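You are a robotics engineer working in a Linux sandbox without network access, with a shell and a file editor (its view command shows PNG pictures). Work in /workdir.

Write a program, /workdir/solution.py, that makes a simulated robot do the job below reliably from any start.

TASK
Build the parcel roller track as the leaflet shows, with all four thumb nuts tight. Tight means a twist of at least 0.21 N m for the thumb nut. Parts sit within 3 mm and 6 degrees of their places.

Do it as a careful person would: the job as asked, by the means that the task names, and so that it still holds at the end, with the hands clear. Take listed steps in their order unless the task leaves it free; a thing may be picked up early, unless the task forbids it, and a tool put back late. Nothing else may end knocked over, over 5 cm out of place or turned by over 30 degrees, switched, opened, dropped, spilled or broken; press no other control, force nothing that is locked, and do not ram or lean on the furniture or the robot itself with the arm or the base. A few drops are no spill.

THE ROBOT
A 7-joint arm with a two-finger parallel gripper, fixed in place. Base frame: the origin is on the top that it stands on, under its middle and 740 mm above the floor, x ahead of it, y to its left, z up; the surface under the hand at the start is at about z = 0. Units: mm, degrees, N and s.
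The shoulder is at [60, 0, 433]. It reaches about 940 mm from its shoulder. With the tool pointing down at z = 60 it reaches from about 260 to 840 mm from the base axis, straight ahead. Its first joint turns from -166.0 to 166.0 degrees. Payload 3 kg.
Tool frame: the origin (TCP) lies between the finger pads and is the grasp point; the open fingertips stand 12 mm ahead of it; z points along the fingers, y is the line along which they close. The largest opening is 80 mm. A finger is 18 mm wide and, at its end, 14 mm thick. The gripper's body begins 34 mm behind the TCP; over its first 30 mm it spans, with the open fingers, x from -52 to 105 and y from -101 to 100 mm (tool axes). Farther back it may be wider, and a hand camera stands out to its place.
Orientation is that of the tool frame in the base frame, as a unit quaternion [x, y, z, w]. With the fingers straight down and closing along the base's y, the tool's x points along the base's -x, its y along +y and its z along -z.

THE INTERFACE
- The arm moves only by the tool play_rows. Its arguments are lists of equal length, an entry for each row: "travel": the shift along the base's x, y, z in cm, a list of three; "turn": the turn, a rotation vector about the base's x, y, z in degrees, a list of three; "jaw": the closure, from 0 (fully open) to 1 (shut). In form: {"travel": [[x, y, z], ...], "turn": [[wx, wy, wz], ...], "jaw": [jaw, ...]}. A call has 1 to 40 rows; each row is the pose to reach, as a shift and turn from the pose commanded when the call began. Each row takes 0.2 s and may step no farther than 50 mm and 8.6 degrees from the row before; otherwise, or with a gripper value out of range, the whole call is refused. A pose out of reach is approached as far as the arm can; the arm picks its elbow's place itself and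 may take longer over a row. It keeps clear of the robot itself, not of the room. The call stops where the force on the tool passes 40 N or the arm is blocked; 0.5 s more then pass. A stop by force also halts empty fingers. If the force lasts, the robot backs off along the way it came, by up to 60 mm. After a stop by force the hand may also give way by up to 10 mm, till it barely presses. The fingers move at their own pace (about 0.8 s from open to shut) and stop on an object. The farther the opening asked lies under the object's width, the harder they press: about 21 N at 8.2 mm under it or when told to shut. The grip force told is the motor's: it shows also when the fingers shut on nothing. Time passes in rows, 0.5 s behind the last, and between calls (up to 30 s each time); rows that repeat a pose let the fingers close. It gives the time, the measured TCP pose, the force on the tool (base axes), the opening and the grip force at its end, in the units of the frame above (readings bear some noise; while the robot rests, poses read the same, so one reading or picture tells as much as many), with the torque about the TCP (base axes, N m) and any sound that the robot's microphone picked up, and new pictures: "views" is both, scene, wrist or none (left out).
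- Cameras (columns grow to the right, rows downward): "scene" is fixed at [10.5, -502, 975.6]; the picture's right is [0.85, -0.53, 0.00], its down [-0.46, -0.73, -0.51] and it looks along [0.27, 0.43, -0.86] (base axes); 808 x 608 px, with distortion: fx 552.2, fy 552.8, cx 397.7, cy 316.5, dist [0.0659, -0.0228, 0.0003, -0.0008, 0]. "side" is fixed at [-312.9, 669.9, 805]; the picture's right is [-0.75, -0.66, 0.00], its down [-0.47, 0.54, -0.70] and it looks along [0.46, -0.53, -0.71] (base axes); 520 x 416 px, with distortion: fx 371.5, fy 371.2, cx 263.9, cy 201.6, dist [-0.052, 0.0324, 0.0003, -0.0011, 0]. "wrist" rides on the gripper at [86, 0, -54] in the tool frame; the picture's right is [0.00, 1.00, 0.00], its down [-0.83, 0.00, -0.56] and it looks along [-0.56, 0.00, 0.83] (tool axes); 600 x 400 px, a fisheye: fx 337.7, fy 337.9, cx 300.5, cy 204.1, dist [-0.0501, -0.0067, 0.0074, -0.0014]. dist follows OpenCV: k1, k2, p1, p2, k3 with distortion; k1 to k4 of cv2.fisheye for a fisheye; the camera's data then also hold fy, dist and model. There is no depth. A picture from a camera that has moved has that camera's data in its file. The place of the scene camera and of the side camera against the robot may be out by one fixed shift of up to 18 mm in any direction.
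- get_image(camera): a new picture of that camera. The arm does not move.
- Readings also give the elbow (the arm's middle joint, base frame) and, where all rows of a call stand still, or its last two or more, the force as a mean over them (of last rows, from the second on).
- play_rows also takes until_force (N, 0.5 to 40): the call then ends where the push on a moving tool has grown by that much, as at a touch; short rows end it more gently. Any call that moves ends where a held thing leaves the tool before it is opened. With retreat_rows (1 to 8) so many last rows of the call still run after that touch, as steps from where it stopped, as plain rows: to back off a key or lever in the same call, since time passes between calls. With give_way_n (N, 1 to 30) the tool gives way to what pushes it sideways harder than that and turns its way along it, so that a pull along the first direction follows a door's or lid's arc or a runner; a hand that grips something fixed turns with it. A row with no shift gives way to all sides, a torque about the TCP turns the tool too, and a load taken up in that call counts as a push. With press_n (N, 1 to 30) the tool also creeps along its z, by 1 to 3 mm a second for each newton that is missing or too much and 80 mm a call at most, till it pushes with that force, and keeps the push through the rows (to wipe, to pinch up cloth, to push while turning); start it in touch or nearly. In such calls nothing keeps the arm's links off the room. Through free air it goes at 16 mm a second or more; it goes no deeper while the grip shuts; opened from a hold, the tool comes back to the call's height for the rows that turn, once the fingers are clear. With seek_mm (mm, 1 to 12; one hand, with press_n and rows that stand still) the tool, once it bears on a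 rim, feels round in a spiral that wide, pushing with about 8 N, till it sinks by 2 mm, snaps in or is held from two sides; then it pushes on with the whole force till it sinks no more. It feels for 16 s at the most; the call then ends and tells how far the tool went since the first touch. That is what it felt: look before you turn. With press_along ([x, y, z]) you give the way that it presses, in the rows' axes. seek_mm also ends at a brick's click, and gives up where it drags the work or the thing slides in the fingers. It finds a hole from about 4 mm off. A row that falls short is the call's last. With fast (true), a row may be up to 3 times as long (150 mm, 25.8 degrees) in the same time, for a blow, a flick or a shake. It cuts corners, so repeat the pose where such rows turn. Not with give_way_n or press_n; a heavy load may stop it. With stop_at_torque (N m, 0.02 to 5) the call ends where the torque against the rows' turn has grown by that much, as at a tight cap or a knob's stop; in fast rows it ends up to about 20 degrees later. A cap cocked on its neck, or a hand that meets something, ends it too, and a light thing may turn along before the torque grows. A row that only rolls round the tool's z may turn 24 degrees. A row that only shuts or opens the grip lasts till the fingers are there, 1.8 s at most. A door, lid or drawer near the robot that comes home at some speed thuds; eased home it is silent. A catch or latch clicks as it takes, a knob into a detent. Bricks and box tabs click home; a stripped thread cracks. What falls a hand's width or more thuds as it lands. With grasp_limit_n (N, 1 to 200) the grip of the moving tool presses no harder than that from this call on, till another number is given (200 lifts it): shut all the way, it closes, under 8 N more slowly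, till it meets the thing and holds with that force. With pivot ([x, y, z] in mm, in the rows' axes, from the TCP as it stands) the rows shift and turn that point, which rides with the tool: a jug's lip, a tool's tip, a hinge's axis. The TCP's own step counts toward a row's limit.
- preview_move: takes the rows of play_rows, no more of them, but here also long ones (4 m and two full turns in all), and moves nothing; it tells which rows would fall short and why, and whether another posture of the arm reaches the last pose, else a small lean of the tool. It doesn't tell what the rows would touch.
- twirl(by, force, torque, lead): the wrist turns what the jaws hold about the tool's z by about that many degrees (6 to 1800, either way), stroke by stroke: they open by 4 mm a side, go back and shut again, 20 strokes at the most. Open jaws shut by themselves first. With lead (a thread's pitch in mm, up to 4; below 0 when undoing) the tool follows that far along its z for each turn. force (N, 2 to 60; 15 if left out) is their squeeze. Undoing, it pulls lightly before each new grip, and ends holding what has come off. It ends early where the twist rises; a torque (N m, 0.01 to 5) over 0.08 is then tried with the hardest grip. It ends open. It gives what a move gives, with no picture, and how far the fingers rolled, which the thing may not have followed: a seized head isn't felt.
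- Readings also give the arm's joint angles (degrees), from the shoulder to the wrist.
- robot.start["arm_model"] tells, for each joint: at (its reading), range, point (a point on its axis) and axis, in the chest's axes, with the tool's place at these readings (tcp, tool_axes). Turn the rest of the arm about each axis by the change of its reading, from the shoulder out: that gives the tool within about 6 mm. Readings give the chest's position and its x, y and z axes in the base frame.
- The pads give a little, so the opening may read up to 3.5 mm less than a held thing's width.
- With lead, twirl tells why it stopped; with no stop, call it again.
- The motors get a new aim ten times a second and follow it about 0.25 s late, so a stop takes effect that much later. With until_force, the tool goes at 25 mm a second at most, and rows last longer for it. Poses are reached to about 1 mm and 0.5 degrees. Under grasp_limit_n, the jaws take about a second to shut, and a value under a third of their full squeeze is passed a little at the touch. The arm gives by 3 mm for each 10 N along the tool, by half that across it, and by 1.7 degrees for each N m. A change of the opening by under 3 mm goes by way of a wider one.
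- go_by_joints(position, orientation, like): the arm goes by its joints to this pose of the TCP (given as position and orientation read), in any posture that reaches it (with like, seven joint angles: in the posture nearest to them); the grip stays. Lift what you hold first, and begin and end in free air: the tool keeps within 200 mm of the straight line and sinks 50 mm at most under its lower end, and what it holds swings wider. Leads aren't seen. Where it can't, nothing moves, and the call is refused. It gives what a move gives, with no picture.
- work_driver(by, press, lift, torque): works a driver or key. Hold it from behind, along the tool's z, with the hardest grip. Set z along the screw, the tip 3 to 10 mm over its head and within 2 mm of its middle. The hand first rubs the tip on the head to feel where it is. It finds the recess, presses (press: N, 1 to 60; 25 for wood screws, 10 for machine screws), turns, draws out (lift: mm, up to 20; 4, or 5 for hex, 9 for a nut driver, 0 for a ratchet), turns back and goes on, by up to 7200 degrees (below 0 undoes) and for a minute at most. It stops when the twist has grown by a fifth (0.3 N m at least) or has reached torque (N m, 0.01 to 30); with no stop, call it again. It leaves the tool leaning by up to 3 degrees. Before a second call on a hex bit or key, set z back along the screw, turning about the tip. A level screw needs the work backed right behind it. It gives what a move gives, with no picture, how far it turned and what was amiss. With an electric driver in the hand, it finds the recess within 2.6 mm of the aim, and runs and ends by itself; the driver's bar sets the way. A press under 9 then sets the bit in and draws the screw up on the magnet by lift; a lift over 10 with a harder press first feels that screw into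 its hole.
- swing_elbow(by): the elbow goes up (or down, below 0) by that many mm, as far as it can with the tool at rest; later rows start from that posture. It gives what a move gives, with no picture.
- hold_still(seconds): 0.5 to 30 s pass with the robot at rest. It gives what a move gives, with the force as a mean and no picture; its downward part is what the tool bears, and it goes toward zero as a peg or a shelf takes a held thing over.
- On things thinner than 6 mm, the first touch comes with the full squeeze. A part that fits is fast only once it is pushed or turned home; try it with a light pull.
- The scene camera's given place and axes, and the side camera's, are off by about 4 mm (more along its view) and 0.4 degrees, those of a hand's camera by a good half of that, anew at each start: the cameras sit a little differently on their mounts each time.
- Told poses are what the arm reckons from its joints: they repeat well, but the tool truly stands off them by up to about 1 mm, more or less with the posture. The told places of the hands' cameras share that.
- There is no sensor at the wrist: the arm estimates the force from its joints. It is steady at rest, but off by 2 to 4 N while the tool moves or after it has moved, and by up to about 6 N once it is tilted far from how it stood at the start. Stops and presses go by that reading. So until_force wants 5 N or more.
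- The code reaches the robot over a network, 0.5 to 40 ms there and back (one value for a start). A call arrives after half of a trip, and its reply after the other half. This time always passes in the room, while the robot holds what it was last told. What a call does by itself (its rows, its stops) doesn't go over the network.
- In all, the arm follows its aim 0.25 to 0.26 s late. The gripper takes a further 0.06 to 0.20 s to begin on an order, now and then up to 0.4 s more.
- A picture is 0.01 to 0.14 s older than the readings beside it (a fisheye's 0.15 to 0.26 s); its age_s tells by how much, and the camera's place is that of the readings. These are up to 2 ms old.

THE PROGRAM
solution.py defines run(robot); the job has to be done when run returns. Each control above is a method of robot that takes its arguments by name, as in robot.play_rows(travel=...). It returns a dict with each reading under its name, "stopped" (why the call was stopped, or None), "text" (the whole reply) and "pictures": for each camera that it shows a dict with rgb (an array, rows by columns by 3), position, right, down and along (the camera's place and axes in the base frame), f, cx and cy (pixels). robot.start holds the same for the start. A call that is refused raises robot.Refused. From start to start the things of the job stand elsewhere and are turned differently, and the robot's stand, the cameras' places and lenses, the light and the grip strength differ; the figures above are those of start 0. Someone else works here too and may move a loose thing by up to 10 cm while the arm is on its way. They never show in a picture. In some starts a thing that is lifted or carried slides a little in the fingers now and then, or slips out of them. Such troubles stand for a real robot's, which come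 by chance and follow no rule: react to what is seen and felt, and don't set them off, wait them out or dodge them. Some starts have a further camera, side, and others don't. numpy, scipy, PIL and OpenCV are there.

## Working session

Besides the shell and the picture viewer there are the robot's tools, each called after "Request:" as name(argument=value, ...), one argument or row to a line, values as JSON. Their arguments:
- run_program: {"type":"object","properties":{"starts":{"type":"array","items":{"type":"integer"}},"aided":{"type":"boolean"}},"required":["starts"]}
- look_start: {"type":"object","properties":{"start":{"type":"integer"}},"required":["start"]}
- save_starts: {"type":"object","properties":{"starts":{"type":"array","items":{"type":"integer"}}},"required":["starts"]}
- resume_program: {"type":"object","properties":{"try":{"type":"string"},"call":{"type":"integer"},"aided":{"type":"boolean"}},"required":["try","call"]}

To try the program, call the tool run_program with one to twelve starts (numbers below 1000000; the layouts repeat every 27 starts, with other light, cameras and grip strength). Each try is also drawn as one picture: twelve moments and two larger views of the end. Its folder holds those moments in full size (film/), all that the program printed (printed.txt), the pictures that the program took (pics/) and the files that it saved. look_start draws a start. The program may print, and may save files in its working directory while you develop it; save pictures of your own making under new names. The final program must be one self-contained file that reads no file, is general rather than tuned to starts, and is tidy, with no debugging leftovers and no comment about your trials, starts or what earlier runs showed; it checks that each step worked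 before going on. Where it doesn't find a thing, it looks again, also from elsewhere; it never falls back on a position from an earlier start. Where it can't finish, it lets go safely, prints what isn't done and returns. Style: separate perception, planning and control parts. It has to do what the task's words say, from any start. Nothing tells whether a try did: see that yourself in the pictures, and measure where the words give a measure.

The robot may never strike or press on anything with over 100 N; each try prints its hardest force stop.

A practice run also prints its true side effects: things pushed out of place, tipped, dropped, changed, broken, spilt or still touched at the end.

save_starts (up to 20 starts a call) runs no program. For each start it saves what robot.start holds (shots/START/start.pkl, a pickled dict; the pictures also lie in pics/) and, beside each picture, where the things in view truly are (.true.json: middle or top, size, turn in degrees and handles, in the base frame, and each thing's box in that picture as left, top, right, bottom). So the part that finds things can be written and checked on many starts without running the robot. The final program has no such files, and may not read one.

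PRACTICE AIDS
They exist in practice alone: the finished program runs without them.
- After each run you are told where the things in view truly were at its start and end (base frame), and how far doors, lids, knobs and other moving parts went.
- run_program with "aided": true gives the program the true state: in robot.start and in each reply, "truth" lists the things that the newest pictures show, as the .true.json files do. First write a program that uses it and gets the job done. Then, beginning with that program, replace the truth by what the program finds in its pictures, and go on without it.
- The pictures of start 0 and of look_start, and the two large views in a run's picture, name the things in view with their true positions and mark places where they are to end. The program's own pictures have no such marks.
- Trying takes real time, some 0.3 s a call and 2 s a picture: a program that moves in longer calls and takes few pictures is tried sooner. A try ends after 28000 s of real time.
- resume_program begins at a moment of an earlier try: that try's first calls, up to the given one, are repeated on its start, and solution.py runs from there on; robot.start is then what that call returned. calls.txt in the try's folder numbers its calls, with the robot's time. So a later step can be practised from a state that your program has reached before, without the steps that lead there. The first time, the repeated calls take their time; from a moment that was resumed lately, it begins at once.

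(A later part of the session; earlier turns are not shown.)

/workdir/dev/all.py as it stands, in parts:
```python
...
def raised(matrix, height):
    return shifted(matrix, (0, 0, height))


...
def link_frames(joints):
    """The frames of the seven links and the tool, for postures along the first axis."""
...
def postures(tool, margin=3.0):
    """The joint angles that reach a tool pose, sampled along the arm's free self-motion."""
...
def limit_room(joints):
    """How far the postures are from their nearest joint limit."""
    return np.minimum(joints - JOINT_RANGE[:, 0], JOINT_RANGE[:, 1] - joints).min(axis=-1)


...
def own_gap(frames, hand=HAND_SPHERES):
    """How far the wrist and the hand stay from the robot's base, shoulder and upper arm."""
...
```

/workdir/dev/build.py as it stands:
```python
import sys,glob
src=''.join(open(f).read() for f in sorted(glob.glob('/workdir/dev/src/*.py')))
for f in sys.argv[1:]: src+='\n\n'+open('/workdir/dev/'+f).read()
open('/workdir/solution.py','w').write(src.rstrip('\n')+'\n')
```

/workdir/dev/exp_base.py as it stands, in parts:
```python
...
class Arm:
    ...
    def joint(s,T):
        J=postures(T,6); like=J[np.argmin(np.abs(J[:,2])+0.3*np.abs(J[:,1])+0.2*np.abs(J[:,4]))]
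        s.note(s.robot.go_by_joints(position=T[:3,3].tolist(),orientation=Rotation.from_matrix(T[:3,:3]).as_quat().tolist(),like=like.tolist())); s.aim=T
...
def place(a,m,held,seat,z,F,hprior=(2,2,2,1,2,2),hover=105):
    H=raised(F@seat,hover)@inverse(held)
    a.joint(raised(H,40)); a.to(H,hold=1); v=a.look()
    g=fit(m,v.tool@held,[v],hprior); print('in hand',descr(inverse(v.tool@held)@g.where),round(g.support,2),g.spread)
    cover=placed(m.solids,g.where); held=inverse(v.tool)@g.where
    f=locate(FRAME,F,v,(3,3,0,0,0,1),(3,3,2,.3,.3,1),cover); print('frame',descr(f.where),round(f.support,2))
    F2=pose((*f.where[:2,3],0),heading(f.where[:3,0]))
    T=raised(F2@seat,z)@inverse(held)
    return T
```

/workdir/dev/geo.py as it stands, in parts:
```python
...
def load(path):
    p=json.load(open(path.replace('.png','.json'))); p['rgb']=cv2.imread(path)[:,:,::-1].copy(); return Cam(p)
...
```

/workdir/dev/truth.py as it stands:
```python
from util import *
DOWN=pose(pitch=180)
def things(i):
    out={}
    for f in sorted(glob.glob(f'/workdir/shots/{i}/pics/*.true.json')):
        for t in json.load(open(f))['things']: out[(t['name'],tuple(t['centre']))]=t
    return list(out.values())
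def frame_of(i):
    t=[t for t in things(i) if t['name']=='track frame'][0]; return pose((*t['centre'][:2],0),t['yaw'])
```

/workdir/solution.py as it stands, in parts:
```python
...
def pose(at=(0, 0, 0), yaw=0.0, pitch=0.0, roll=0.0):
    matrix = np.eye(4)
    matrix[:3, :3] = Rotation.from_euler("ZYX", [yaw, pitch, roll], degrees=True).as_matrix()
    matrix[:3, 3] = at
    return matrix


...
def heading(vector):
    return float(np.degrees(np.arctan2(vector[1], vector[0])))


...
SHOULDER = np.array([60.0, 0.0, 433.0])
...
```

Request:
run_program(
  starts=[0],
)

```text
start 0: the program ran to its end; ended at 87 s after 37 calls; force stops 0; side effects: none; picture: runs/009_start0/film.png
truly, at the start (base frame, mm): track frame middle [315.0, 135.0, 45.0], turned -90.0 degrees; steel roller middle [93.0, 267.0, 15.0], turned 166.0 degrees; steel roller middle [260.0, 450.0, 23.0], turned 0.0 degrees; steel roller middle [65.0, 454.0, 15.0], turned -20.0 degrees; steel roller middle [360.0, 450.0, 23.0], turned 0.0 degrees; brake roller middle [460.0, 450.0, 23.0], turned 0.0 degrees; steel roller middle [410.0, 450.0, 23.0], turned 0.0 degrees; brake roller middle [606.0, 499.0, 15.0], turned 113.0 degrees; end stop middle [335.0, 590.0, 33.0], turned -90.0 degrees; keeper bar middle [370.0, -92.0, 20.0], turned 0.0 degrees; guide rail middle [370.0, -176.0, 24.0], turned 0.0 degrees; keeper bar middle [370.0, -134.0, 20.0], turned 0.0 degrees; guide rail middle [370.0, -218.0, 24.0], turned 0.0 degrees; spacer middle [612.0, -312.0, 10.0], turned 106.0 degrees; spacer middle [144.0, -360.0, 10.0], turned -75.0 degrees; spacer middle [347.0, -298.0, 18.0], turned 135.0 degrees
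truly, at the end (base frame, mm): track frame middle [315.0, 135.0, 45.0], turned -90.0 degrees; steel roller middle [93.0, 267.0, 15.0], turned 166.0 degrees; steel roller middle [260.0, 450.0, 23.0], turned 0.0 degrees; steel roller middle [65.0, 454.0, 15.0], turned -20.0 degrees; steel roller middle [360.0, 450.0, 23.0], turned 0.0 degrees; brake roller middle [460.0, 450.0, 23.0], turned 0.0 degrees; steel roller middle [410.0, 450.0, 23.0], turned 0.0 degrees; brake roller middle [606.0, 499.0, 15.0], turned 113.0 degrees; end stop middle [335.0, 590.0, 33.0], turned -90.0 degrees; keeper bar middle [370.0, -92.0, 20.0], turned 0.0 degrees; guide rail middle [370.0, -176.0, 24.0], turned 0.0 degrees; keeper bar middle [370.0, -134.0, 20.0], turned 0.0 degrees; guide rail middle [370.0, -218.0, 24.0], turned 0.0 degrees; spacer middle [612.0, -312.0, 10.0], turned 106.0 degrees; spacer middle [144.0, -360.0, 10.0], turned -75.0 degrees; spacer middle [347.0, -298.0, 18.0], turned 135.0 degrees
. -131.] d [-3.  0.  4.  0. -4. -0.  5.] span 156.0 off 62.0 sink 0.0 gap 97.0 28.9 None 2.8
   down [314.9, 106.4, 124.3] [13.5, 23.6, 18.3, 147.2, 144.9, -12.6, -114.9] None 30.0
   up [314.5, 106.6, 169.9] [-1.8, 17.2, 32.4, 148.1, 151.1, -19.6, -123.0] None 31.1
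(270, 60, 170) 90 -135
 ok [ 16.  -6.   4. 155.   1.  31.  19.] d [-4. -0.  5. -0.  1.  0. -1.] span 150.0 off 59.0 sink 0.0 gap 96.0 35.4 None 1.9
 ok [  60.   13.  -58.  162. -135.  -16.   49.] d [ 0.  0. -1.  0.  0. -0. -1.] span 137.0 off 46.0 sink 2.0 gap 39.0 39.2 None 2.5
   down [269.8, 59.5, 125.1] [3.5, 16.1, -6.3, 162.8, -124.8, -2.2, 32.3] None 40.5
   up [269.5, 60.0, 170.5] [59.3, 12.7, -57.5, 161.8, -135.3, -15.6, 48.9] None 42.1
(270, 60, 170) 90 -150
 ok [ 16.  -6.   4. 155.   1.  31.  19.] d [ 1. -0. -1. -0. -0.  0.  0.] span 136.0 off 45.0 sink 1.0 gap 39.0 46.0 None 1.7
 ok [  47.   11.  -41.  159. -150.  -14.   67.] d [ 3.  0. -4.  1.  3. -0. -4.] span 150.0 off 47.0 sink 0.0 gap 39.0 50.2 None 2.6
   down [269.7, 60.3, 125.1] [10.6, 17.0, -10.7, 160.7, -132.5, -3.9, 43.2] None 51.5
   up [269.7, 60.3, 170.3] [55.1, 12.1, -51.5, 160.5, -141.3, -15.1, 56.8] None 52.8
(230, -60, 170) 160 140
 ok [ 16.  -6.   4. 155.   1.  31.  19.] d [ 1. -0. -1.  0.  0. -0. -0.] span 142.0 off 45.0 sink 1.0 gap 39.0 56.9 None 1.8
 ok [-68.   8.  64. 168. 141. -11.  55.] d [ 1. -0. -2. -0.  2.  0. -3.] span 140.0 off 96.0 sink 1.0 gap 29.0 60.9 None 2.6
   down [229.7, -59.7, 125.1] [3.7, 14.7, -3.9, 166.4, 138.5, 1.7, 61.4] None 62.5
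   up [229.8, -60.9, 169.8] [-78.6, 9.6, 78.9, 170.8, 127.0, -12.1, 72.6] None 64.4
(200, 100, 170) 215 -150
 ok [ 16.  -6.   4. 155.   1.  31.  19.] d [-4. -0.  4. -0.  1. -0. -1.] span 126.0 off 80.0 sink 3.0 gap 20.0 68.1 None 1.7
 ok [  78.    6.  -55.  167. -150.  -10.  -42.] d [-4. -0.  4. -0. -1.  0.  2.] span 151.0 off 68.0 sink 1.0 gap 27.0 72.3 None 2.7
   down [200.1, 99.7, 124.7] [10.6, 14.7, 5.4, 167.1, -141.1, 2.2, -58.0] None 73.8
   up [199.9, 100.4, 170.4] [73.0, 5.9, -50.0, 167.0, -152.2, -10.4, -39.1] None 75.4
(200, 100, 170) 215 158
 ok [ 16.  -6.   4. 155.   1.  31.  19.] d [ 0. -0. -0.  0.  0. -0. -0.] span 153.0 off 70.0 sink 1.0 gap 29.0 79.7 None 1.9
 ok [  3.   6.  42. 166. 158. -10.  32.] d [-2. -0.  3.  0. -2.  0.  2.] span 156.0 off 44.0 sink 0.0 gap 29.0 84.1 None 2.8
   down [200.0, 100.5, 125.4] [55.8, 14.7, -2.9, 166.2, 145.4, 1.2, 52.5] None 85.3
   up [200.1, 99.8, 170.3] [-2.6, 5.9, 50.8, 167.1, 151.9, -10.2, 40.5] None 86.7
```

```bash
cd /workdir/runs; cat $(ls -d * | tail -1)/printed.txt | cut -c1-220 | head -45
```

```text
(315, 135, 170) 0 60
 ok [ 16.  -6.   4. 155.   1.  31.  19.] d [ 1. -0. -1.  0.  0. -0. -0.] span 39.0 off 28.0 sink 0.0 gap 195.0 1.9 None 1.0
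 ok [125.  14. -79. 170.  61.  16. -14.] d [-0. -1. -0.  0. -2. -1.  2.] span 108.0 off 39.0 sink 11.0 gap 61.0 5.7 None 2.3
   down [314.9, 135.1, 125.4] [96.1, 24.1, -46.3, 162.1, 87.3, 17.2, -34.8] None 6.8
   up [315.4, 134.9, 169.8] [123.3, 10.3, -79.6, 170.6, 52.7, 12.7, -8.2] None 8.0
(315, 135, 170) 0 -110
 ok [ 16.  -6.   4. 155.   1.  31.  19.] d [ 0.  0. -0.  0.  0. -0. -0.] span 107.0 off 37.0 sink 6.0 gap 56.0 11.8 None 1.8
 NO [ -89.   93.   76.  168. -104.   90.   79.] span 105.0 off 214.0 sink 80.0 gap -17.0 it found no way there; nothing 1.0
  NO [-36.  43.  40. 162. -52.  60.  49.] span 52.0 off 56.0 sink 0.0 gap -17.0 it found no way there; nothing 0.1
   ok [-10.  19.  22. 159. -25.  45.  34.] d [ 1. -0. -1.  0.  0. -1. -0.] span 26.0 off 19.0 sink 0.0 gap 86.0 13.3 None 0.7
   NO [-36.  43.  40. 162. -52.  60.  49.] span 28.0 off 14.0 sink 0.0 gap -17.0 it found no way there; nothing 0.1
(315, 107, 170) 0 135
 ok [ 16.  -6.   4. 155.   1.  31.  19.] d [-1. -0.  1.  0.  0. -0. -0.] span 26.0 off 20.0 sink 0.0 gap 84.0 14.7 None 0.7
 ok [ -16.   20.   50.  151.  135.  -22. -106.] d [-2.  0.  2.  1. -3. -0.  3.] span 134.0 off 57.0 sink 0.0 gap 97.0 18.5 None 1.8
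   down [314.8, 107.3, 124.4] [4.2, 23.5, 32.3, 153.2, 117.7, -13.8, -84.1] None 19.6
   up [314.9, 106.4, 170.2] [-19.0, 20.8, 53.6, 151.9, 130.8, -22.5, -100.4] None 20.8
(315, 107, 170) 0 158
 ok [ 16.  -6.   4. 155.   1.  31.  19.] d [-5. -0.  5. -0.  1.  0. -1.] span 130.0 off 57.0 sink 1.0 gap 96.0 24.6 None 1.7
 ok [   3.   17.   26.  147.  158.  -19. -131.] d [-3.  0.  4.  0. -4. -0.  5.] span 156.0 off 62.0 sink 0.0 gap 97.0 28.9 None 2.8
   down [314.9, 106.4, 124.3] [13.5, 23.6, 18.3, 147.2, 144.9, -12.6, -114.9] None 30.0
   up [314.5, 106.6, 169.9] [-1.8, 17.2, 32.4, 148.1, 151.1, -19.6, -123.0] None 31.1
(270, 60, 170) 90 -135
 ok [ 16.  -6.   4. 155.   1.  31.  19.] d [-4. -0.  5. -0.  1.  0. -1.] span 150.0 off 59.0 sink 0.0 gap 96.0 35.4 None 1.9
 ok [  60.   13.  -58.  162. -135.  -16.   49.] d [ 0.  0. -1.  0.  0. -0. -1.] span 137.0 off 46.0 sink 2.0 gap 39.0 39.2 None 2.5
   down [269.8, 59.5, 125.1] [3.5, 16.1, -6.3, 162.8, -124.8, -2.2, 32.3] None 40.5
   up [269.5, 60.0, 170.5] [59.3, 12.7, -57.5, 161.8, -135.3, -15.6, 48.9] None 42.1
(270, 60, 170) 90 -150
 ok [ 16.  -6.   4. 155.   1.  31.  19.] d [ 1. -0. -1. -0. -0.  0.  0.] span 136.0 off 45.0 sink 1.0 gap 39.0 46.0 None 1.7
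 ok [  47.   11.  -41.  159. -150.  -14.   67.] d [ 3.  0. -4.  1.  3. -0. -4.] span 150.0 off 47.0 sink 0.0 gap 39.0 50.2 None 2.6
   down [269.7, 60.3, 125.1] [10.6, 17.0, -10.7, 160.7, -132.5, -3.9, 43.2] None 51.5
   up [269.7, 60.3, 170.3] [55.1, 12.1, -51.5, 160.5, -141.3, -15.1, 56.8] None 52.8
(230, -60, 170) 160 140
 ok [ 16.  -6.   4. 155.   1.  31.  19.] d [ 1. -0. -1.  0.  0. -0. -0.] span 142.0 off 45.0 sink 1.0 gap 39.0 56.9 None 1.8
 ok [-68.   8.  64. 168. 141. -11.  55.] d [ 1. -0. -2. -0.  2.  0. -3.] span 140.0 off 96.0 sink 1.0 gap 29.0 60.9 None 2.6
   down [229.7, -59.7, 125.1] [3.7, 14.7, -3.9, 166.4, 138.5, 1.7, 61.4] None 62.5
   up [229.8, -60.9, 169.8] [-78.6, 9.6, 78.9, 170.8, 127.0, -12.1, 72.6] None 64.4
(200, 100, 170) 215 -150
 ok [ 16.  -6.   4. 155.   1.  31.  19.] d [-4. -0.  4. -0.  1. -0. -1.] span 126.0 off 80.0 sink 3.0 gap 20.0 68.1 None 1.7
 ok [  78.    6.  -55.  167. -150.  -10.  -42.] d [-4. -0.  4. -0. -1.  0.  2.] span 151.0 off 68.0 sink 1.0 gap 27.0 72.3 None 2.7
   down [200.1, 99.7, 124.7] [10.6, 14.7, 5.4, 167.1, -141.1, 2.2, -58.0] None 73.8
   up [199.9, 100.4, 170.4] [73.0, 5.9, -50.0, 167.0, -152.2, -10.4, -39.1] None 75.4
(200, 100, 170) 215 158
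 ok [ 16.  -6.   4. 155.   1.  31.  19.] d [ 0. -0. -0.  0.  0. -0. -0.] span 153.0 off 70.0 sink 1.0 gap 29.0 79.7 None 1.9
 ok [  3.   6.  42. 166. 158. -10.  32.] d [-2. -0.  3.  0. -2.  0.  2.] span 156.0 off 44.0 sink 0.0 gap 29.0 84.1 None 2.8
   down [200.0, 100.5, 125.4] [55.8, 14.7, -2.9, 166.2, 145.4, 1.2, 52.5] None 85.3
```

```bash
cd /workdir/dev; python3 - <<'EOF'
s=open('exp_base.py').read()
s=s.replace("J=postures(T,6); like=J[np.argmin(np.abs(J[:,2])+0.3*np.abs(J[:,1])+0.2*np.abs(J[:,4]))]",
"J=postures(T,2); like=J[np.argmin(0.5*np.abs(J[:,2])+np.abs(J[:,1])+0.3*np.abs(J[:,4])+6*np.maximum(12-limit_room(J),0)+3*np.maximum(30-own_gap(link_frames(J)),0))]; print('like',like.round())")
s=s.replace("a.joint(raised(H,40))","a.joint(raised(H,20))")
open('exp_base.py','w').write(s)
EOF
python3 build.py exp_base.py exp2.py
```

```text
(no output)
```

Request:
resume_program(
  try="006_start0",
  call=84,
)

```text
start 0: the program crashed; ended at 172 s after 40 calls; force stops 6, the hardest at 44 N; side effects: none; picture: runs/010_start0/film.png
truly, at the start (base frame, mm): track frame middle [315.0, 135.0, 45.0], turned -90.0 degrees; steel roller middle [93.0, 267.0, 15.0], turned 166.0 degrees; steel roller middle [260.0, 450.0, 23.0], turned 0.0 degrees; steel roller middle [65.0, 454.0, 15.0], turned -20.0 degrees; steel roller middle [360.0, 450.0, 23.0], turned 0.0 degrees; brake roller middle [460.0, 450.0, 23.0], turned 0.0 degrees; steel roller middle [410.0, 450.0, 23.0], turned 0.0 degrees; brake roller middle [606.0, 499.0, 15.0], turned 113.0 degrees; end stop middle [335.0, 590.0, 33.0], turned -90.0 degrees; keeper bar middle [370.0, -92.0, 20.0], turned 0.0 degrees; guide rail middle [370.0, -176.0, 24.0], turned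 0.0 degrees; keeper bar middle [370.0, -134.0, 20.0], turned 0.0 degrees; guide rail middle [370.0, -218.0, 24.0], turned 0.0 degrees; spacer middle [612.0, -312.0, 10.0], turned 106.0 degrees; spacer middle [144.0, -360.0, 10.0], turned -75.0 degrees; spacer middle [347.0, -298.0, 18.0], turned 135.0 degrees
truly, at the end (base frame, mm): track frame middle [315.0, 136.0, 45.0], turned -90.0 degrees; steel roller middle [93.0, 267.0, 15.0], turned 166.0 degrees; steel roller middle [314.0, 276.0, 34.0], turned -90.0 degrees; steel roller middle [314.0, 150.0, 34.0], turned -90.0 degrees; steel roller middle [314.0, 233.0, 34.0], turned -90.0 degrees; brake roller middle [315.0, 107.0, 34.0], turned -90.0 degrees; steel roller middle [313.0, 192.0, 34.0], turned -90.0 degrees; brake roller middle [606.0, 499.0, 15.0], turned 113.0 degrees; end stop middle [335.0, 590.0, 33.0], turned -90.0 degrees; keeper bar middle [370.0, -92.0, 20.0], turned 0.0 degrees; guide rail middle [370.0, -176.0, 24.0], turned 0.0 degrees; keeper bar middle [370.0, -134.0, 20.0], turned 0.0 degrees; guide rail middle [370.0, -218.0, 24.0], turned 0.0 degrees; spacer middle [612.0, -312.0, 10.0], turned 106.0 degrees; spacer middle [144.0, -360.0, 10.0], turned -75.0 degrees; spacer middle [347.0, -298.0, 18.0], turned 135.0 degrees
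19 0.91 1.   0.8  0.19]
frame [314.57 134.83  -0.75 -90.29  -0.14  -0.52] 0.46
above [315.8, 65.0, 91.2] err [ 0.52 -0.59  0.08] [-0.04  0.08  0.1 ] F [0.0, 0.1, 0.2] gap 0.0 14.5  t 152.1 []
  settle [-0.52  0.59 -0.08]
  settle [ 0.28 -0.11 -0.28]
  settle [ 0.28 -0.11 -0.28]
low [315.3, 65.9, 82.9] err [-0.02 -0.05 -0.58] [-0.04  0.08  0.1 ] F [-0.7, 0.1, 0.6] gap 0.0 14.5  t 156.4 []
open [315.3, 65.9, 82.9] err [-0.02 -0.05 -0.58] [-0.04  0.08  0.1 ] F [-0.6, -0.1, 0.4] gap 33.1 0.1  t 157.5 []
like [43. 59. -1. 74.  1. 47. 19.]
brake roller [603.1  495.99  15.01  22.68   0.    -0.  ] 0.13 [2.28 0.55 0.3  0.   0.   1.36]
down [606.5, 260.9, 199.2] err [   0.55 -238.05    3.95] [ 32.37 -17.55 -17.42] F [-3.2, 3.8, 5.0] gap 35.1 0.1 stopped in row 2: the force on the tool passed its limit at  t 165.8 []
  settle [  -3.4   235.09 -182.19]
  settle [  -3.4   228.79 -181.99]
  settle [  -5.7   227.79 -180.89]
shut [609.5, 282.1, 194.0] err [   1.71  -82.46 -105.17] [ 29.2  -20.22 -19.47] F [-0.2, 1.6, 0.0] gap 0.0 16.1  t 169.7 []
lift [609.7, 282.3, 304.4] err [   1.91  -82.26 -104.77] [ 29.17 -20.2  -19.12] F [-0.9, 0.9, 0.4] gap 0.0 16.0  t 172.3 []
Traceback (most recent call last):
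  File "solution.py", line 685, in run
    T=place(a,m,held,pose((NOTCHES[4+k],0,0),90),50,F)
  File "solution.py", line 670, in place
    a.joint(raised(H,20)); a.to(H,hold=1); v=a.look()
    ~~~~~~~^^^^^^^^^^^^^^
  File "solution.py", line 637, in joint
    J=postures(T,2); like=J[np.argmin(0.5*np.abs(J[:,2])+np.abs(J[:,1])+0.3*np.abs(J[:,4])+6*np.maximum(12-limit_room(J),0)+3*np.maximum(30-own_gap(link_frames(J)),0))]; print('like',like.round())
                            ~~~~~~~~~^^^^^^^^^^^^^^^^^^^^^^^^^^^^^^^^^^^^^^^^^^^^^^^^^^^^^^^^^^^^^^^^^^^^^^^^^^^^^^^^^^^^^^^^^^^^^^^^^^^^^^^^^^^^^^^^^^^^^^^^^^^^^^^^^^
ValueError: attempt to get argmin of an empty sequence
```

```bash
cd /workdir/runs; cat $(ls -d * | tail -1)/printed.txt | cut -c1-200 | head -95
```

```text
like [  1.  15.   3. 165. -78.   1.  82.]
in hand [-0.44  0.13  0.32  0.07 -0.33 -0.  ] 0.45 [0.16 0.07 0.24 1.   0.3  0.09]
frame [314.58 134.99  -0.47 -90.28  -0.12  -0.45] 0.48
above [314.6, 106.6, 51.7] err [-0.29 -0.26  0.02] [-0.23  0.02  0.  ] F [-0.7, -2.1, 0.0] gap 29.6 21.0  t 124.2 []
  settle [ 0.29  0.26 -0.02]
  settle [ 0.19  0.16 -0.22]
  settle [-0.41  0.06  0.18]
low [315.7, 106.1, 44.8] err [ 0.74 -1.24  0.2 ] [-0.46 -0.1  -0.11] F [-1.3, -4.2, -0.1] gap 29.6 21.2  t 128.5 []
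open [315.9, 105.5, 43.8] err [ 0.94 -1.84 -0.8 ] [-0.35 -0.1  -0.11] F [0.5, -1.8, -1.0] gap 32.0 0.1  t 130.1 []
like [ 61.  18.   3. 162. -93.   1.  80.]
steel roller [ 93.1  265.37  15.01  75.63  -0.     0.  ] 0.21 [0.31 0.13 0.25 0.   0.   0.17]
down [93.3, 266.4, 55.9] err [ 0.2   1.03 38.89] [-0.   0.   0.4] F [-0.3, 0.8, 0.6] gap 36.7 0.1  t 137.7 []
  settle [ -0.2   -1.03 -38.89]
  settle [  0.    -0.93 -39.09]
  settle [  0.    -1.03 -39.09]
shut [93.1, 266.4, 56.0] err [  0.19   4.03 156.04] [0.02 0.16 0.4 ] F [-0.1, 0.7, 0.4] gap 0.0 14.0  t 141.0 []
lift [93.3, 266.0, 148.9] err [  0.39   3.63 138.94] [-0.   0.   0.4] F [-0.2, 0.3, -0.2] gap 0.0 14.3  t 143.1 []
like [  -9.   16.   31.  150.  152.  -18. -132.]
in hand [-0.35 -0.5  -0.13 -0.44  0.39 -0.  ] 0.21 [0.24 0.19 0.91 1.   0.8  0.19]
frame [314.57 134.83  -0.75 -90.29  -0.14  -0.52] 0.46
above [315.8, 65.0, 91.2] err [ 0.52 -0.59  0.08] [-0.04  0.08  0.1 ] F [0.0, 0.1, 0.2] gap 0.0 14.5  t 152.1 []
  settle [-0.52  0.59 -0.08]
  settle [ 0.28 -0.11 -0.28]
  settle [ 0.28 -0.11 -0.28]
low [315.3, 65.9, 82.9] err [-0.02 -0.05 -0.58] [-0.04  0.08  0.1 ] F [-0.7, 0.1, 0.6] gap 0.0 14.5  t 156.4 []
open [315.3, 65.9, 82.9] err [-0.02 -0.05 -0.58] [-0.04  0.08  0.1 ] F [-0.6, -0.1, 0.4] gap 33.1 0.1  t 157.5 []
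like [43. 59. -1. 74.  1. 47. 19.]
brake roller [603.1  495.99  15.01  22.68   0.    -0.  ] 0.13 [2.28 0.55 0.3  0.   0.   1.36]
down [606.5, 260.9, 199.2] err [   0.55 -238.05    3.95] [ 32.37 -17.55 -17.42] F [-3.2, 3.8, 5.0] gap 35.1 0.1 stopped in row 2: the force on the tool passed its limit at  t 165.8 []
  settle [  -3.4   235.09 -182.19]
  settle [  -3.4   228.79 -181.99]
  settle [  -5.7   227.79 -180.89]
shut [609.5, 282.1, 194.0] err [   1.71  -82.46 -105.17] [ 29.2  -20.22 -19.47] F [-0.2, 1.6, 0.0] gap 0.0 16.1  t 169.7 []
lift [609.7, 282.3, 304.4] err [   1.91  -82.26 -104.77] [ 29.17 -20.2  -19.12] F [-0.9, 0.9, 0.4] gap 0.0 16.0  t 172.3 []
Traceback (most recent call last):
  File "solution.py", line 685, in run
    T=place(a,m,held,pose((NOTCHES[4+k],0,0),90),50,F)
  File "solution.py", line 670, in place
    a.joint(raised(H,20)); a.to(H,hold=1); v=a.look()
    ~~~~~~~^^^^^^^^^^^^^^
  File "solution.py", line 637, in joint
    J=postures(T,2); like=J[np.argmin(0.5*np.abs(J[:,2])+np.abs(J[:,1])+0.3*np.abs(J[:,4])+6*np.maximum(12-limit_room(J),0)+3*np.maximum(30-own_gap(link_frames(J)),0))]; print('like',like.round())
                            ~~~~~~~~~^^^^^^^^^^^^^^^^^^^^^^^^^^^^^^^^^^^^^^^^^^^^^^^^^^^^^^^^^^^^^^^^^^^^^^^^^^^^^^^^^^^^^^^^^^^^^^^^^^^^^^^^^^^^^^^^^^^^^^^^^^^^^^^^^^
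ValueError: attempt to get argmin of an empty sequence
```

```bash
cd /workdir
cd dev; cat > exp4.py <<'EOF'
DOWN=pose(pitch=180)
def run(robot):
    az0=heading(np.array(robot.start['position'])-SHOULDER)
    order=[-90,-45,0,45,90]
    if az0>0: order=order[::-1]
    for k,az in enumerate([az0]+order):
        T=pose(SHOULDER*(1,1,0),az)@pose((380,0,330),0,15)@DOWN
        J=postures(T); like=J[np.argmin(np.abs(J[:,2])+np.abs(J[:,1]))]
        r=robot.go_by_joints(position=T[:3,3].tolist(),orientation=Rotation.from_matrix(T[:3,:3]).as_quat().tolist(),like=like.tolist())
        if k: robot.play_rows(travel=[[0,0,0]],turn=[[0,0,0]],jaw=[0],views='wrist')
EOF
python3 build.py exp4.py; python3 - <<'EOF'
import pickle,numpy as np
for i in range(27):
    s=pickle.load(open(f'/workdir/shots/{i}/start.pkl','rb')); print(i,np.round(s['position']).astype(int),end='; ')
EOF
```

```text
0 [359 425 284]; 1 [428 361 328]; 2 [478 -85 318]; 3 [171 372 253]; 4 [435 352 349]; 5 [251 344 254]; 6 [485  12 277]; 7 [337 353 271]; 8 [ 468 -170  277]; 9 [479 -74 281]; 10 [302 280 316]; 11 [508 234 330]; 12 [392 272 262]; 13 [430 358 332]; 14 [233 382 271]; 15 [327 351 272]; 16 [351 403 318]; 17 [516 218 352]; 18 [485  12 277]; 19 [532 -11 347]; 20 [549  89 327]; 21 [478  86 302]; 22 [480  70 262]; 23 [175 460 323]; 24 [296 423 319]; 25 [436 328 291]; 26 [ 467 -276  332]; 
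```

Request:
run_program(
  starts=[27,29,30,31,32,34,35,38,39],
)

```text
start 27: the program ran to its end; ended at 16 s after 11 calls; force stops 0; side effects: none; picture: runs/011_start27/film.png
truly, at the start (base frame, mm): track frame middle [315.0, 135.0, 45.0], turned -90.0 degrees; steel roller middle [93.0, 267.0, 15.0], turned 166.0 degrees; steel roller middle [260.0, 450.0, 23.0], turned 0.0 degrees; steel roller middle [65.0, 454.0, 15.0], turned -20.0 degrees; steel roller middle [360.0, 450.0, 23.0], turned 0.0 degrees; brake roller middle [460.0, 450.0, 23.0], turned 0.0 degrees; steel roller middle [410.0, 450.0, 23.0], turned 0.0 degrees; brake roller middle [606.0, 499.0, 15.0], turned 113.0 degrees; end stop middle [335.0, 590.0, 33.0], turned -90.0 degrees; keeper bar middle [370.0, -92.0, 20.0], turned 0.0 degrees; guide rail middle [370.0, -176.0, 24.0], turned 0.0 degrees; keeper bar middle [370.0, -134.0, 20.0], turned 0.0 degrees; guide rail middle [370.0, -218.0, 24.0], turned 0.0 degrees; spacer middle [612.0, -312.0, 10.0], turned 106.0 degrees; spacer middle [144.0, -360.0, 10.0], turned -75.0 degrees; spacer middle [347.0, -298.0, 18.0], turned 135.0 degrees
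truly, at the end (base frame, mm): track frame middle [315.0, 135.0, 45.0], turned -90.0 degrees; steel roller middle [93.0, 267.0, 15.0], turned 166.0 degrees; steel roller middle [260.0, 450.0, 23.0], turned 0.0 degrees; steel roller middle [65.0, 454.0, 15.0], turned -20.0 degrees; steel roller middle [360.0, 450.0, 23.0], turned 0.0 degrees; brake roller middle [460.0, 450.0, 23.0], turned 0.0 degrees; steel roller middle [410.0, 450.0, 23.0], turned 0.0 degrees; brake roller middle [606.0, 499.0, 15.0], turned 113.0 degrees; end stop middle [335.0, 590.0, 33.0], turned -90.0 degrees; keeper bar middle [370.0, -92.0, 20.0], turned 0.0 degrees; guide rail middle [370.0, -176.0, 24.0], turned 0.0 degrees; keeper bar middle [370.0, -134.0, 20.0], turned 0.0 degrees; guide rail middle [370.0, -218.0, 24.0], turned 0.0 degrees; spacer middle [612.0, -312.0, 10.0], turned 106.0 degrees; spacer middle [144.0, -360.0, 10.0], turned -75.0 degrees; spacer middle [347.0, -298.0, 18.0], turned 135.0 degrees

start 29: the program ran to its end; ended at 16 s after 11 calls; force stops 0; side effects: none; picture: runs/011_start29/film.png
truly, at the start (base frame, mm): track frame middle [304.0, 156.0, 45.0], turned -91.0 degrees; steel roller middle [97.0, 322.0, 15.0], turned 7.0 degrees; steel roller middle [260.0, 450.0, 23.0], turned 0.0 degrees; steel roller middle [355.0, 693.0, 15.0], turned 78.0 degrees; steel roller middle [438.0, 267.0, 15.0], turned 177.0 degrees; brake roller middle [630.0, 504.0, 15.0], turned -7.0 degrees; steel roller middle [155.0, 331.0, 15.0], turned 0.0 degrees; brake roller middle [551.0, 451.0, 15.0], turned 0.0 degrees; end stop middle [335.0, 590.0, 33.0], turned -90.0 degrees; keeper bar middle [370.0, -92.0, 20.0], turned 0.0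 degrees; guide rail middle [370.0, -176.0, 24.0], turned 0.0 degrees; keeper bar middle [370.0, -134.0, 20.0], turned 0.0 degrees; guide rail middle [370.0, -218.0, 24.0], turned 0.0 degrees; spacer middle [426.0, -3.0, 10.0], turned 100.0 degrees; spacer middle [595.0, -216.0, 10.0], turned 106.0 degrees; spacer middle [568.0, -269.0, 10.0], turned 56.0 degrees
truly, at the end (base frame, mm): track frame middle [304.0, 156.0, 45.0], turned -91.0 degrees; steel roller middle [97.0, 322.0, 15.0], turned 7.0 degrees; steel roller middle [260.0, 450.0, 23.0], turned 0.0 degrees; steel roller middle [355.0, 693.0, 15.0], turned 78.0 degrees; steel roller middle [438.0, 267.0, 15.0], turned 177.0 degrees; brake roller middle [630.0, 504.0, 15.0], turned -7.0 degrees; steel roller middle [155.0, 331.0, 15.0], turned 0.0 degrees; brake roller middle [551.0, 451.0, 15.0], turned 0.0 degrees; end stop middle [335.0, 590.0, 33.0], turned -90.0 degrees; keeper bar middle [370.0, -92.0, 20.0], turned 0.0 degrees; guide rail middle [370.0, -176.0, 24.0], turned 0.0 degrees; keeper bar middle [370.0, -134.0, 20.0], turned 0.0 degrees; guide rail middle [370.0, -218.0, 24.0], turned 0.0 degrees; spacer middle [426.0, -3.0, 10.0], turned 100.0 degrees; spacer middle [595.0, -216.0, 10.0], turned 106.0 degrees; spacer middle [568.0, -269.0, 10.0], turned 56.0 degrees

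start 30: the program ran to its end; ended at 15 s after 11 calls; force stops 0; side effects: none; picture: runs/011_start30/film.png
truly, at the start (base frame, mm): track frame middle [300.0, 245.0, 45.0], turned -90.0 degrees; steel roller middle [210.0, 550.0, 23.0], turned 0.0 degrees; steel roller middle [178.0, 730.0, 15.0], turned 88.0 degrees; steel roller middle [87.0, 337.0, 15.0], turned 52.0 degrees; steel roller middle [360.0, 550.0, 23.0], turned 0.0 degrees; brake roller middle [460.0, 550.0, 23.0], turned 0.0 degrees; steel roller middle [110.0, 522.0, 15.0], turned -170.0 degrees; brake roller middle [606.0, 568.0, 15.0], turned 28.0 degrees; end stop middle [335.0, 690.0, 33.0], turned -90.0 degrees; keeper bar middle [370.0, 8.0, 20.0], turned 0.0 degrees; guide rail middle [370.0, -82.0, 24.0], turned 0.0 degrees; keeper bar middle [370.0, -34.0, 20.0], turned 0.0 degrees; guide rail middle [370.0, -118.0, 24.0], turned 0.0 degrees; spacer middle [418.0, -216.0, 18.0], turned -76.0 degrees; spacer middle [329.0, -325.0, 10.0], turned -98.0 degrees; spacer middle [438.0, 167.0, 10.0], turned -141.0 degrees
truly, at the end (base frame, mm): track frame middle [300.0, 245.0, 45.0], turned -90.0 degrees; steel roller middle [210.0, 550.0, 23.0], turned 0.0 degrees; steel roller middle [178.0, 730.0, 15.0], turned 88.0 degrees; steel roller middle [87.0, 337.0, 15.0], turned 52.0 degrees; steel roller middle [360.0, 550.0, 23.0], turned 0.0 degrees; brake roller middle [460.0, 550.0, 23.0], turned 0.0 degrees; steel roller middle [110.0, 522.0, 15.0], turned -170.0 degrees; brake roller middle [606.0, 568.0, 15.0], turned 28.0 degrees; end stop middle [335.0, 690.0, 33.0], turned -90.0 degrees; keeper bar middle [370.0, 8.0, 20.0], turned 0.0 degrees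; guide rail middle [370.0, -82.0, 24.0], turned 0.0 degrees; keeper bar middle [370.0, -34.0, 20.0], turned 0.0 degrees; guide rail middle [370.0, -118.0, 24.0], turned 0.0 degrees; spacer middle [418.0, -216.0, 18.0], turned -76.0 degrees; spacer middle [329.0, -325.0, 10.0], turned -98.0 degrees; spacer middle [438.0, 167.0, 10.0], turned -141.0 degrees

start 31: the program ran to its end; ended at 16 s after 11 calls; force stops 0; side effects: none; picture: runs/011_start31/film.png
truly, at the start (base frame, mm): track frame middle [323.0, 265.0, 45.0], turned -88.0 degrees; steel roller middle [210.0, 550.0, 23.0], turned 0.0 degrees; steel roller middle [260.0, 550.0, 23.0], turned 0.0 degrees; steel roller middle [310.0, 550.0, 23.0], turned 0.0 degrees; steel roller middle [40.0, 582.0, 15.0], turned -52.0 degrees; brake roller middle [596.0, 611.0, 15.0], turned 41.0 degrees; steel roller middle [424.0, 646.0, 15.0], turned 81.0 degrees; brake roller middle [400.0, 756.0, 15.0], turned -62.0 degrees; end stop middle [335.0, 690.0, 33.0], turned -90.0 degrees; keeper bar middle [370.0, 8.0, 20.0], turned 0.0 degrees; guide rail middle [370.0, -76.0, 24.0], turned 0.0 degrees; keeper bar middle [370.0, -34.0, 20.0], turned 0.0 degrees; guide rail middle [368.0, -116.0, 24.0], turned 0.0 degrees; spacer middle [309.0, -274.0, 10.0], turned 2.0 degrees; spacer middle [480.0, -190.0, 10.0], turned -157.0 degrees; spacer middle [375.0, -212.0, 18.0], turned -10.0 degrees
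truly, at the end (base frame, mm): track frame middle [323.0, 265.0, 45.0], turned -88.0 degrees; steel roller middle [210.0, 550.0, 23.0], turned 0.0 degrees; steel roller middle [260.0, 550.0, 23.0], turned 0.0 degrees; steel roller middle [310.0, 550.0, 23.0], turned 0.0 degrees; steel roller middle [40.0, 582.0, 15.0], turned -52.0 degrees; brake roller middle [596.0, 611.0, 15.0], turned 41.0 degrees; steel roller middle [424.0, 646.0, 15.0], turned 81.0 degrees; brake roller middle [400.0, 756.0, 15.0], turned -62.0 degrees; end stop middle [335.0, 690.0, 33.0], turned -90.0 degrees; keeper bar middle [370.0, 8.0, 20.0], turned 0.0 degrees; guide rail middle [370.0, -76.0, 24.0], turned 0.0 degrees; keeper bar middle [370.0, -34.0, 20.0], turned 0.0 degrees; guide rail middle [368.0, -116.0, 24.0], turned 0.0 degrees; spacer middle [309.0, -274.0, 10.0], turned 2.0 degrees; spacer middle [480.0, -190.0, 10.0], turned -157.0 degrees; spacer middle [375.0, -212.0, 18.0], turned -10.0 degrees

start 32: the program ran to its end; ended at 15 s after 11 calls; force stops 0; side effects: none; picture: runs/011_start32/film.png
truly, at the start (base frame, mm): track frame middle [252.0, 318.0, 45.0], turned -90.0 degrees; steel roller middle [17.0, 478.0, 15.0], turned -48.0 degrees; steel roller middle [159.0, 668.0, 22.0], turned -180.0 degrees; steel roller middle [260.0, 600.0, 23.0], turned 0.0 degrees; steel roller middle [310.0, 600.0, 23.0], turned 0.0 degrees; brake roller middle [556.0, 608.0, 15.0], turned 27.0 degrees; steel roller middle [360.0, 600.0, 23.0], turned 0.0 degrees; brake roller middle [460.0, 600.0, 23.0], turned 0.0 degrees; end stop middle [285.0, 740.0, 33.0], turned -90.0 degrees; keeper bar middle [320.0, 58.0, 20.0], turned 0.0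 degrees; guide rail middle [320.0, -26.0, 24.0], turned 0.0 degrees; keeper bar middle [318.0, 16.0, 20.0], turned 2.0 degrees; guide rail middle [455.0, -72.0, 22.0], turned 0.0 degrees; spacer middle [190.0, -178.0, 18.0], turned -176.0 degrees; spacer middle [267.0, -213.0, 10.0], turned -31.0 degrees; spacer middle [490.0, -167.0, 10.0], turned 81.0 degrees
truly, at the end (base frame, mm): track frame middle [252.0, 318.0, 45.0], turned -90.0 degrees; steel roller middle [17.0, 478.0, 15.0], turned -48.0 degrees; steel roller middle [159.0, 668.0, 22.0], turned -180.0 degrees; steel roller middle [260.0, 600.0, 23.0], turned 0.0 degrees; steel roller middle [310.0, 600.0, 23.0], turned 0.0 degrees; brake roller middle [556.0, 608.0, 15.0], turned 27.0 degrees; steel roller middle [360.0, 600.0, 23.0], turned 0.0 degrees; brake roller middle [460.0, 600.0, 23.0], turned 0.0 degrees; end stop middle [285.0, 740.0, 33.0], turned -90.0 degrees; keeper bar middle [320.0, 58.0, 20.0], turned 0.0 degrees; guide rail middle [320.0, -26.0, 24.0], turned 0.0 degrees; keeper bar middle [318.0, 16.0, 20.0], turned 2.0 degrees; guide rail middle [455.0, -72.0, 22.0], turned 0.0 degrees; spacer middle [190.0, -178.0, 18.0], turned -176.0 degrees; spacer middle [267.0, -213.0, 10.0], turned -31.0 degrees; spacer middle [490.0, -167.0, 10.0], turned 81.0 degrees

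start 34: the program ran to its end; ended at 15 s after 11 calls; force stops 0; side effects: none; picture: runs/011_start34/film.png
truly, at the start (base frame, mm): track frame middle [308.0, 139.0, 45.0], turned -94.0 degrees; steel roller middle [227.0, 458.0, 23.0], turned 98.0 degrees; steel roller middle [85.0, 321.0, 15.0], turned -13.0 degrees; steel roller middle [289.0, 664.0, 15.0], turned -120.0 degrees; steel roller middle [578.0, 586.0, 15.0], turned 117.0 degrees; brake roller middle [460.0, 450.0, 23.0], turned 0.0 degrees; steel roller middle [410.0, 450.0, 23.0], turned 0.0 degrees; brake roller middle [626.0, 487.0, 15.0], turned -115.0 degrees; end stop middle [335.0, 590.0, 33.0], turned -90.0 degrees; keeper bar middle [370.0, -92.0, 20.0], turned 0.0 degrees; guide rail middle [370.0, -176.0, 24.0], turned 0.0 degrees; keeper bar middle [370.0, -134.0, 20.0], turned 0.0 degrees; guide rail middle [367.0, -225.0, 24.0], turned 0.0 degrees; spacer middle [384.0, -288.0, 18.0], turned 103.0 degrees; spacer middle [155.0, -418.0, 10.0], turned 16.0 degrees; spacer middle [369.0, -377.0, 10.0], turned -114.0 degrees
truly, at the end (base frame, mm): track frame middle [308.0, 139.0, 45.0], turned -94.0 degrees; steel roller middle [227.0, 458.0, 23.0], turned 98.0 degrees; steel roller middle [85.0, 321.0, 15.0], turned -13.0 degrees; steel roller middle [289.0, 664.0, 15.0], turned -120.0 degrees; steel roller middle [578.0, 586.0, 15.0], turned 117.0 degrees; brake roller middle [460.0, 450.0, 23.0], turned 0.0 degrees; steel roller middle [410.0, 450.0, 23.0], turned 0.0 degrees; brake roller middle [626.0, 487.0, 15.0], turned -115.0 degrees; end stop middle [335.0, 590.0, 33.0], turned -90.0 degrees; keeper bar middle [370.0, -92.0, 20.0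], turned 0.0 degrees; guide rail middle [370.0, -176.0, 24.0], turned 0.0 degrees; keeper bar middle [370.0, -134.0, 20.0], turned 0.0 degrees; guide rail middle [367.0, -225.0, 24.0], turned 0.0 degrees; spacer middle [384.0, -288.0, 18.0], turned 103.0 degrees; spacer middle [155.0, -418.0, 10.0], turned 16.0 degrees; spacer middle [369.0, -377.0, 10.0], turned -114.0 degrees

start 35: the program ran to its end; ended at 16 s after 11 calls; force stops 0; side effects: none; picture: runs/011_start35/film.png
truly, at the start (base frame, mm): track frame middle [312.0, 261.0, 45.0], turned -88.0 degrees; steel roller middle [210.0, 550.0, 23.0], turned 0.0 degrees; steel roller middle [385.0, 772.0, 15.0], turned -118.0 degrees; steel roller middle [119.0, 358.0, 15.0], turned -50.0 degrees; steel roller middle [360.0, 550.0, 23.0], turned 0.0 degrees; brake roller middle [460.0, 550.0, 23.0], turned 0.0 degrees; steel roller middle [410.0, 550.0, 23.0], turned 0.0 degrees; brake roller middle [510.0, 550.0, 23.0], turned 0.0 degrees; end stop middle [335.0, 690.0, 33.0], turned -90.0 degrees; keeper bar middle [370.0, 8.0, 20.0], turned 0.0 degrees; guide rail middle [370.0, -76.0, 24.0], turned 0.0 degrees; keeper bar middle [370.0, -34.0, 20.0], turned 0.0 degrees; guide rail middle [370.0, -118.0, 24.0], turned 0.0 degrees; spacer middle [239.0, -270.0, 10.0], turned -134.0 degrees; spacer middle [585.0, -91.0, 10.0], turned -173.0 degrees; spacer middle [566.0, -206.0, 10.0], turned 49.0 degrees
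truly, at the end (base frame, mm): track frame middle [312.0, 261.0, 45.0], turned -88.0 degrees; steel roller middle [210.0, 550.0, 23.0], turned 0.0 degrees; steel roller middle [385.0, 772.0, 15.0], turned -118.0 degrees; steel roller middle [119.0, 358.0, 15.0], turned -50.0 degrees; steel roller middle [360.0, 550.0, 23.0], turned 0.0 degrees; brake roller middle [460.0, 550.0, 23.0], turned 0.0 degrees; steel roller middle [410.0, 550.0, 23.0], turned 0.0 degrees; brake roller middle [510.0, 550.0, 23.0], turned 0.0 degrees; end stop middle [335.0, 690.0, 33.0], turned -90.0 degrees; keeper bar middle [370.0, 8.0, 20.0], turned 0.0 degrees; guide rail middle [370.0, -76.0, 24.0], turned 0.0 degrees; keeper bar middle [370.0, -34.0, 20.0], turned 0.0 degrees; guide rail middle [370.0, -118.0, 24.0], turned 0.0 degrees; spacer middle [239.0, -270.0, 10.0], turned -134.0 degrees; spacer middle [585.0, -91.0, 10.0], turned -173.0 degrees; spacer middle [566.0, -206.0, 10.0], turned 49.0 degrees

start 38: the program ran to its end; ended at 15 s after 11 calls; force stops 0; side effects: none; picture: runs/011_start38/film.png
truly, at the start (base frame, mm): track frame middle [300.0, 245.0, 45.0], turned -90.0 degrees; steel roller middle [303.0, 782.0, 15.0], turned 124.0 degrees; steel roller middle [49.0, 583.0, 15.0], turned -2.0 degrees; steel roller middle [310.0, 550.0, 23.0], turned 0.0 degrees; steel roller middle [360.0, 550.0, 23.0], turned 0.0 degrees; brake roller middle [602.0, 558.0, 15.0], turned -151.0 degrees; steel roller middle [96.0, 375.0, 15.0], turned 130.0 degrees; brake roller middle [510.0, 550.0, 23.0], turned 0.0 degrees; end stop middle [335.0, 690.0, 33.0], turned -90.0 degrees; keeper bar middle [370.0, 8.0, 20.0], turned 0.0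 degrees; guide rail middle [370.0, -76.0, 24.0], turned 0.0 degrees; keeper bar middle [370.0, -34.0, 20.0], turned 0.0 degrees; guide rail middle [371.0, -119.0, 24.0], turned 1.0 degrees; spacer middle [346.0, -175.0, 18.0], turned 178.0 degrees; spacer middle [266.0, -321.0, 10.0], turned 90.0 degrees; spacer middle [392.0, -223.0, 18.0], turned -159.0 degrees
truly, at the end (base frame, mm): track frame middle [300.0, 245.0, 45.0], turned -90.0 degrees; steel roller middle [303.0, 782.0, 15.0], turned 124.0 degrees; steel roller middle [49.0, 583.0, 15.0], turned -2.0 degrees; steel roller middle [310.0, 550.0, 23.0], turned 0.0 degrees; steel roller middle [360.0, 550.0, 23.0], turned 0.0 degrees; brake roller middle [602.0, 558.0, 15.0], turned -151.0 degrees; steel roller middle [96.0, 375.0, 15.0], turned 130.0 degrees; brake roller middle [510.0, 550.0, 23.0], turned 0.0 degrees; end stop middle [335.0, 690.0, 33.0], turned -90.0 degrees; keeper bar middle [370.0, 8.0, 20.0], turned 0.0 degrees; guide rail middle [370.0, -76.0, 24.0], turned 0.0 degrees; keeper bar middle [370.0, -34.0, 20.0], turned 0.0 degrees; guide rail middle [371.0, -119.0, 24.0], turned 1.0 degrees; spacer middle [346.0, -175.0, 18.0], turned 178.0 degrees; spacer middle [266.0, -321.0, 10.0], turned 90.0 degrees; spacer middle [392.0, -223.0, 18.0], turned -159.0 degrees

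start 39: the program ran to its end; ended at 16 s after 11 calls; force stops 0; side effects: none; picture: runs/011_start39/film.png
truly, at the start (base frame, mm): track frame middle [283.0, 353.0, 45.0], turned -86.0 degrees; steel roller middle [91.0, 635.0, 15.0], turned 22.0 degrees; steel roller middle [83.0, 461.0, 15.0], turned -25.0 degrees; steel roller middle [310.0, 650.0, 23.0], turned 0.0 degrees; steel roller middle [360.0, 650.0, 23.0], turned 0.0 degrees; brake roller middle [460.0, 650.0, 23.0], turned 0.0 degrees; steel roller middle [410.0, 650.0, 23.0], turned 0.0 degrees; brake roller middle [510.0, 650.0, 23.0], turned 0.0 degrees; end stop middle [335.0, 790.0, 33.0], turned -90.0 degrees; keeper bar middle [367.0, 108.0, 20.0], turned 1.0 degrees; guide rail middle [370.0, 24.0, 24.0], turned 0.0 degrees; keeper bar middle [370.0, 66.0, 20.0], turned 0.0 degrees; guide rail middle [370.0, -18.0, 24.0], turned 0.0 degrees; spacer middle [442.0, 195.0, 10.0], turned 117.0 degrees; spacer middle [582.0, -111.0, 10.0], turned -138.0 degrees; spacer middle [448.0, -89.0, 18.0], turned 78.0 degrees
truly, at the end (base frame, mm): track frame middle [283.0, 353.0, 45.0], turned -86.0 degrees; steel roller middle [91.0, 635.0, 15.0], turned 22.0 degrees; steel roller middle [83.0, 461.0, 15.0], turned -25.0 degrees; steel roller middle [310.0, 650.0, 23.0], turned 0.0 degrees; steel roller middle [360.0, 650.0, 23.0], turned 0.0 degrees; brake roller middle [460.0, 650.0, 23.0], turned 0.0 degrees; steel roller middle [410.0, 650.0, 23.0], turned 0.0 degrees; brake roller middle [510.0, 650.0, 23.0], turned 0.0 degrees; end stop middle [335.0, 790.0, 33.0], turned -90.0 degrees; keeper bar middle [367.0, 108.0, 20.0], turned 1.0 degrees; guide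 rail middle [370.0, 24.0, 24.0], turned 0.0 degrees; keeper bar middle [370.0, 66.0, 20.0], turned 0.0 degrees; guide rail middle [370.0, -18.0, 24.0], turned 0.0 degrees; spacer middle [442.0, 195.0, 10.0], turned 117.0 degrees; spacer middle [582.0, -111.0, 10.0], turned -138.0 degrees; spacer middle [448.0, -89.0, 18.0], turned 78.0 degrees
```

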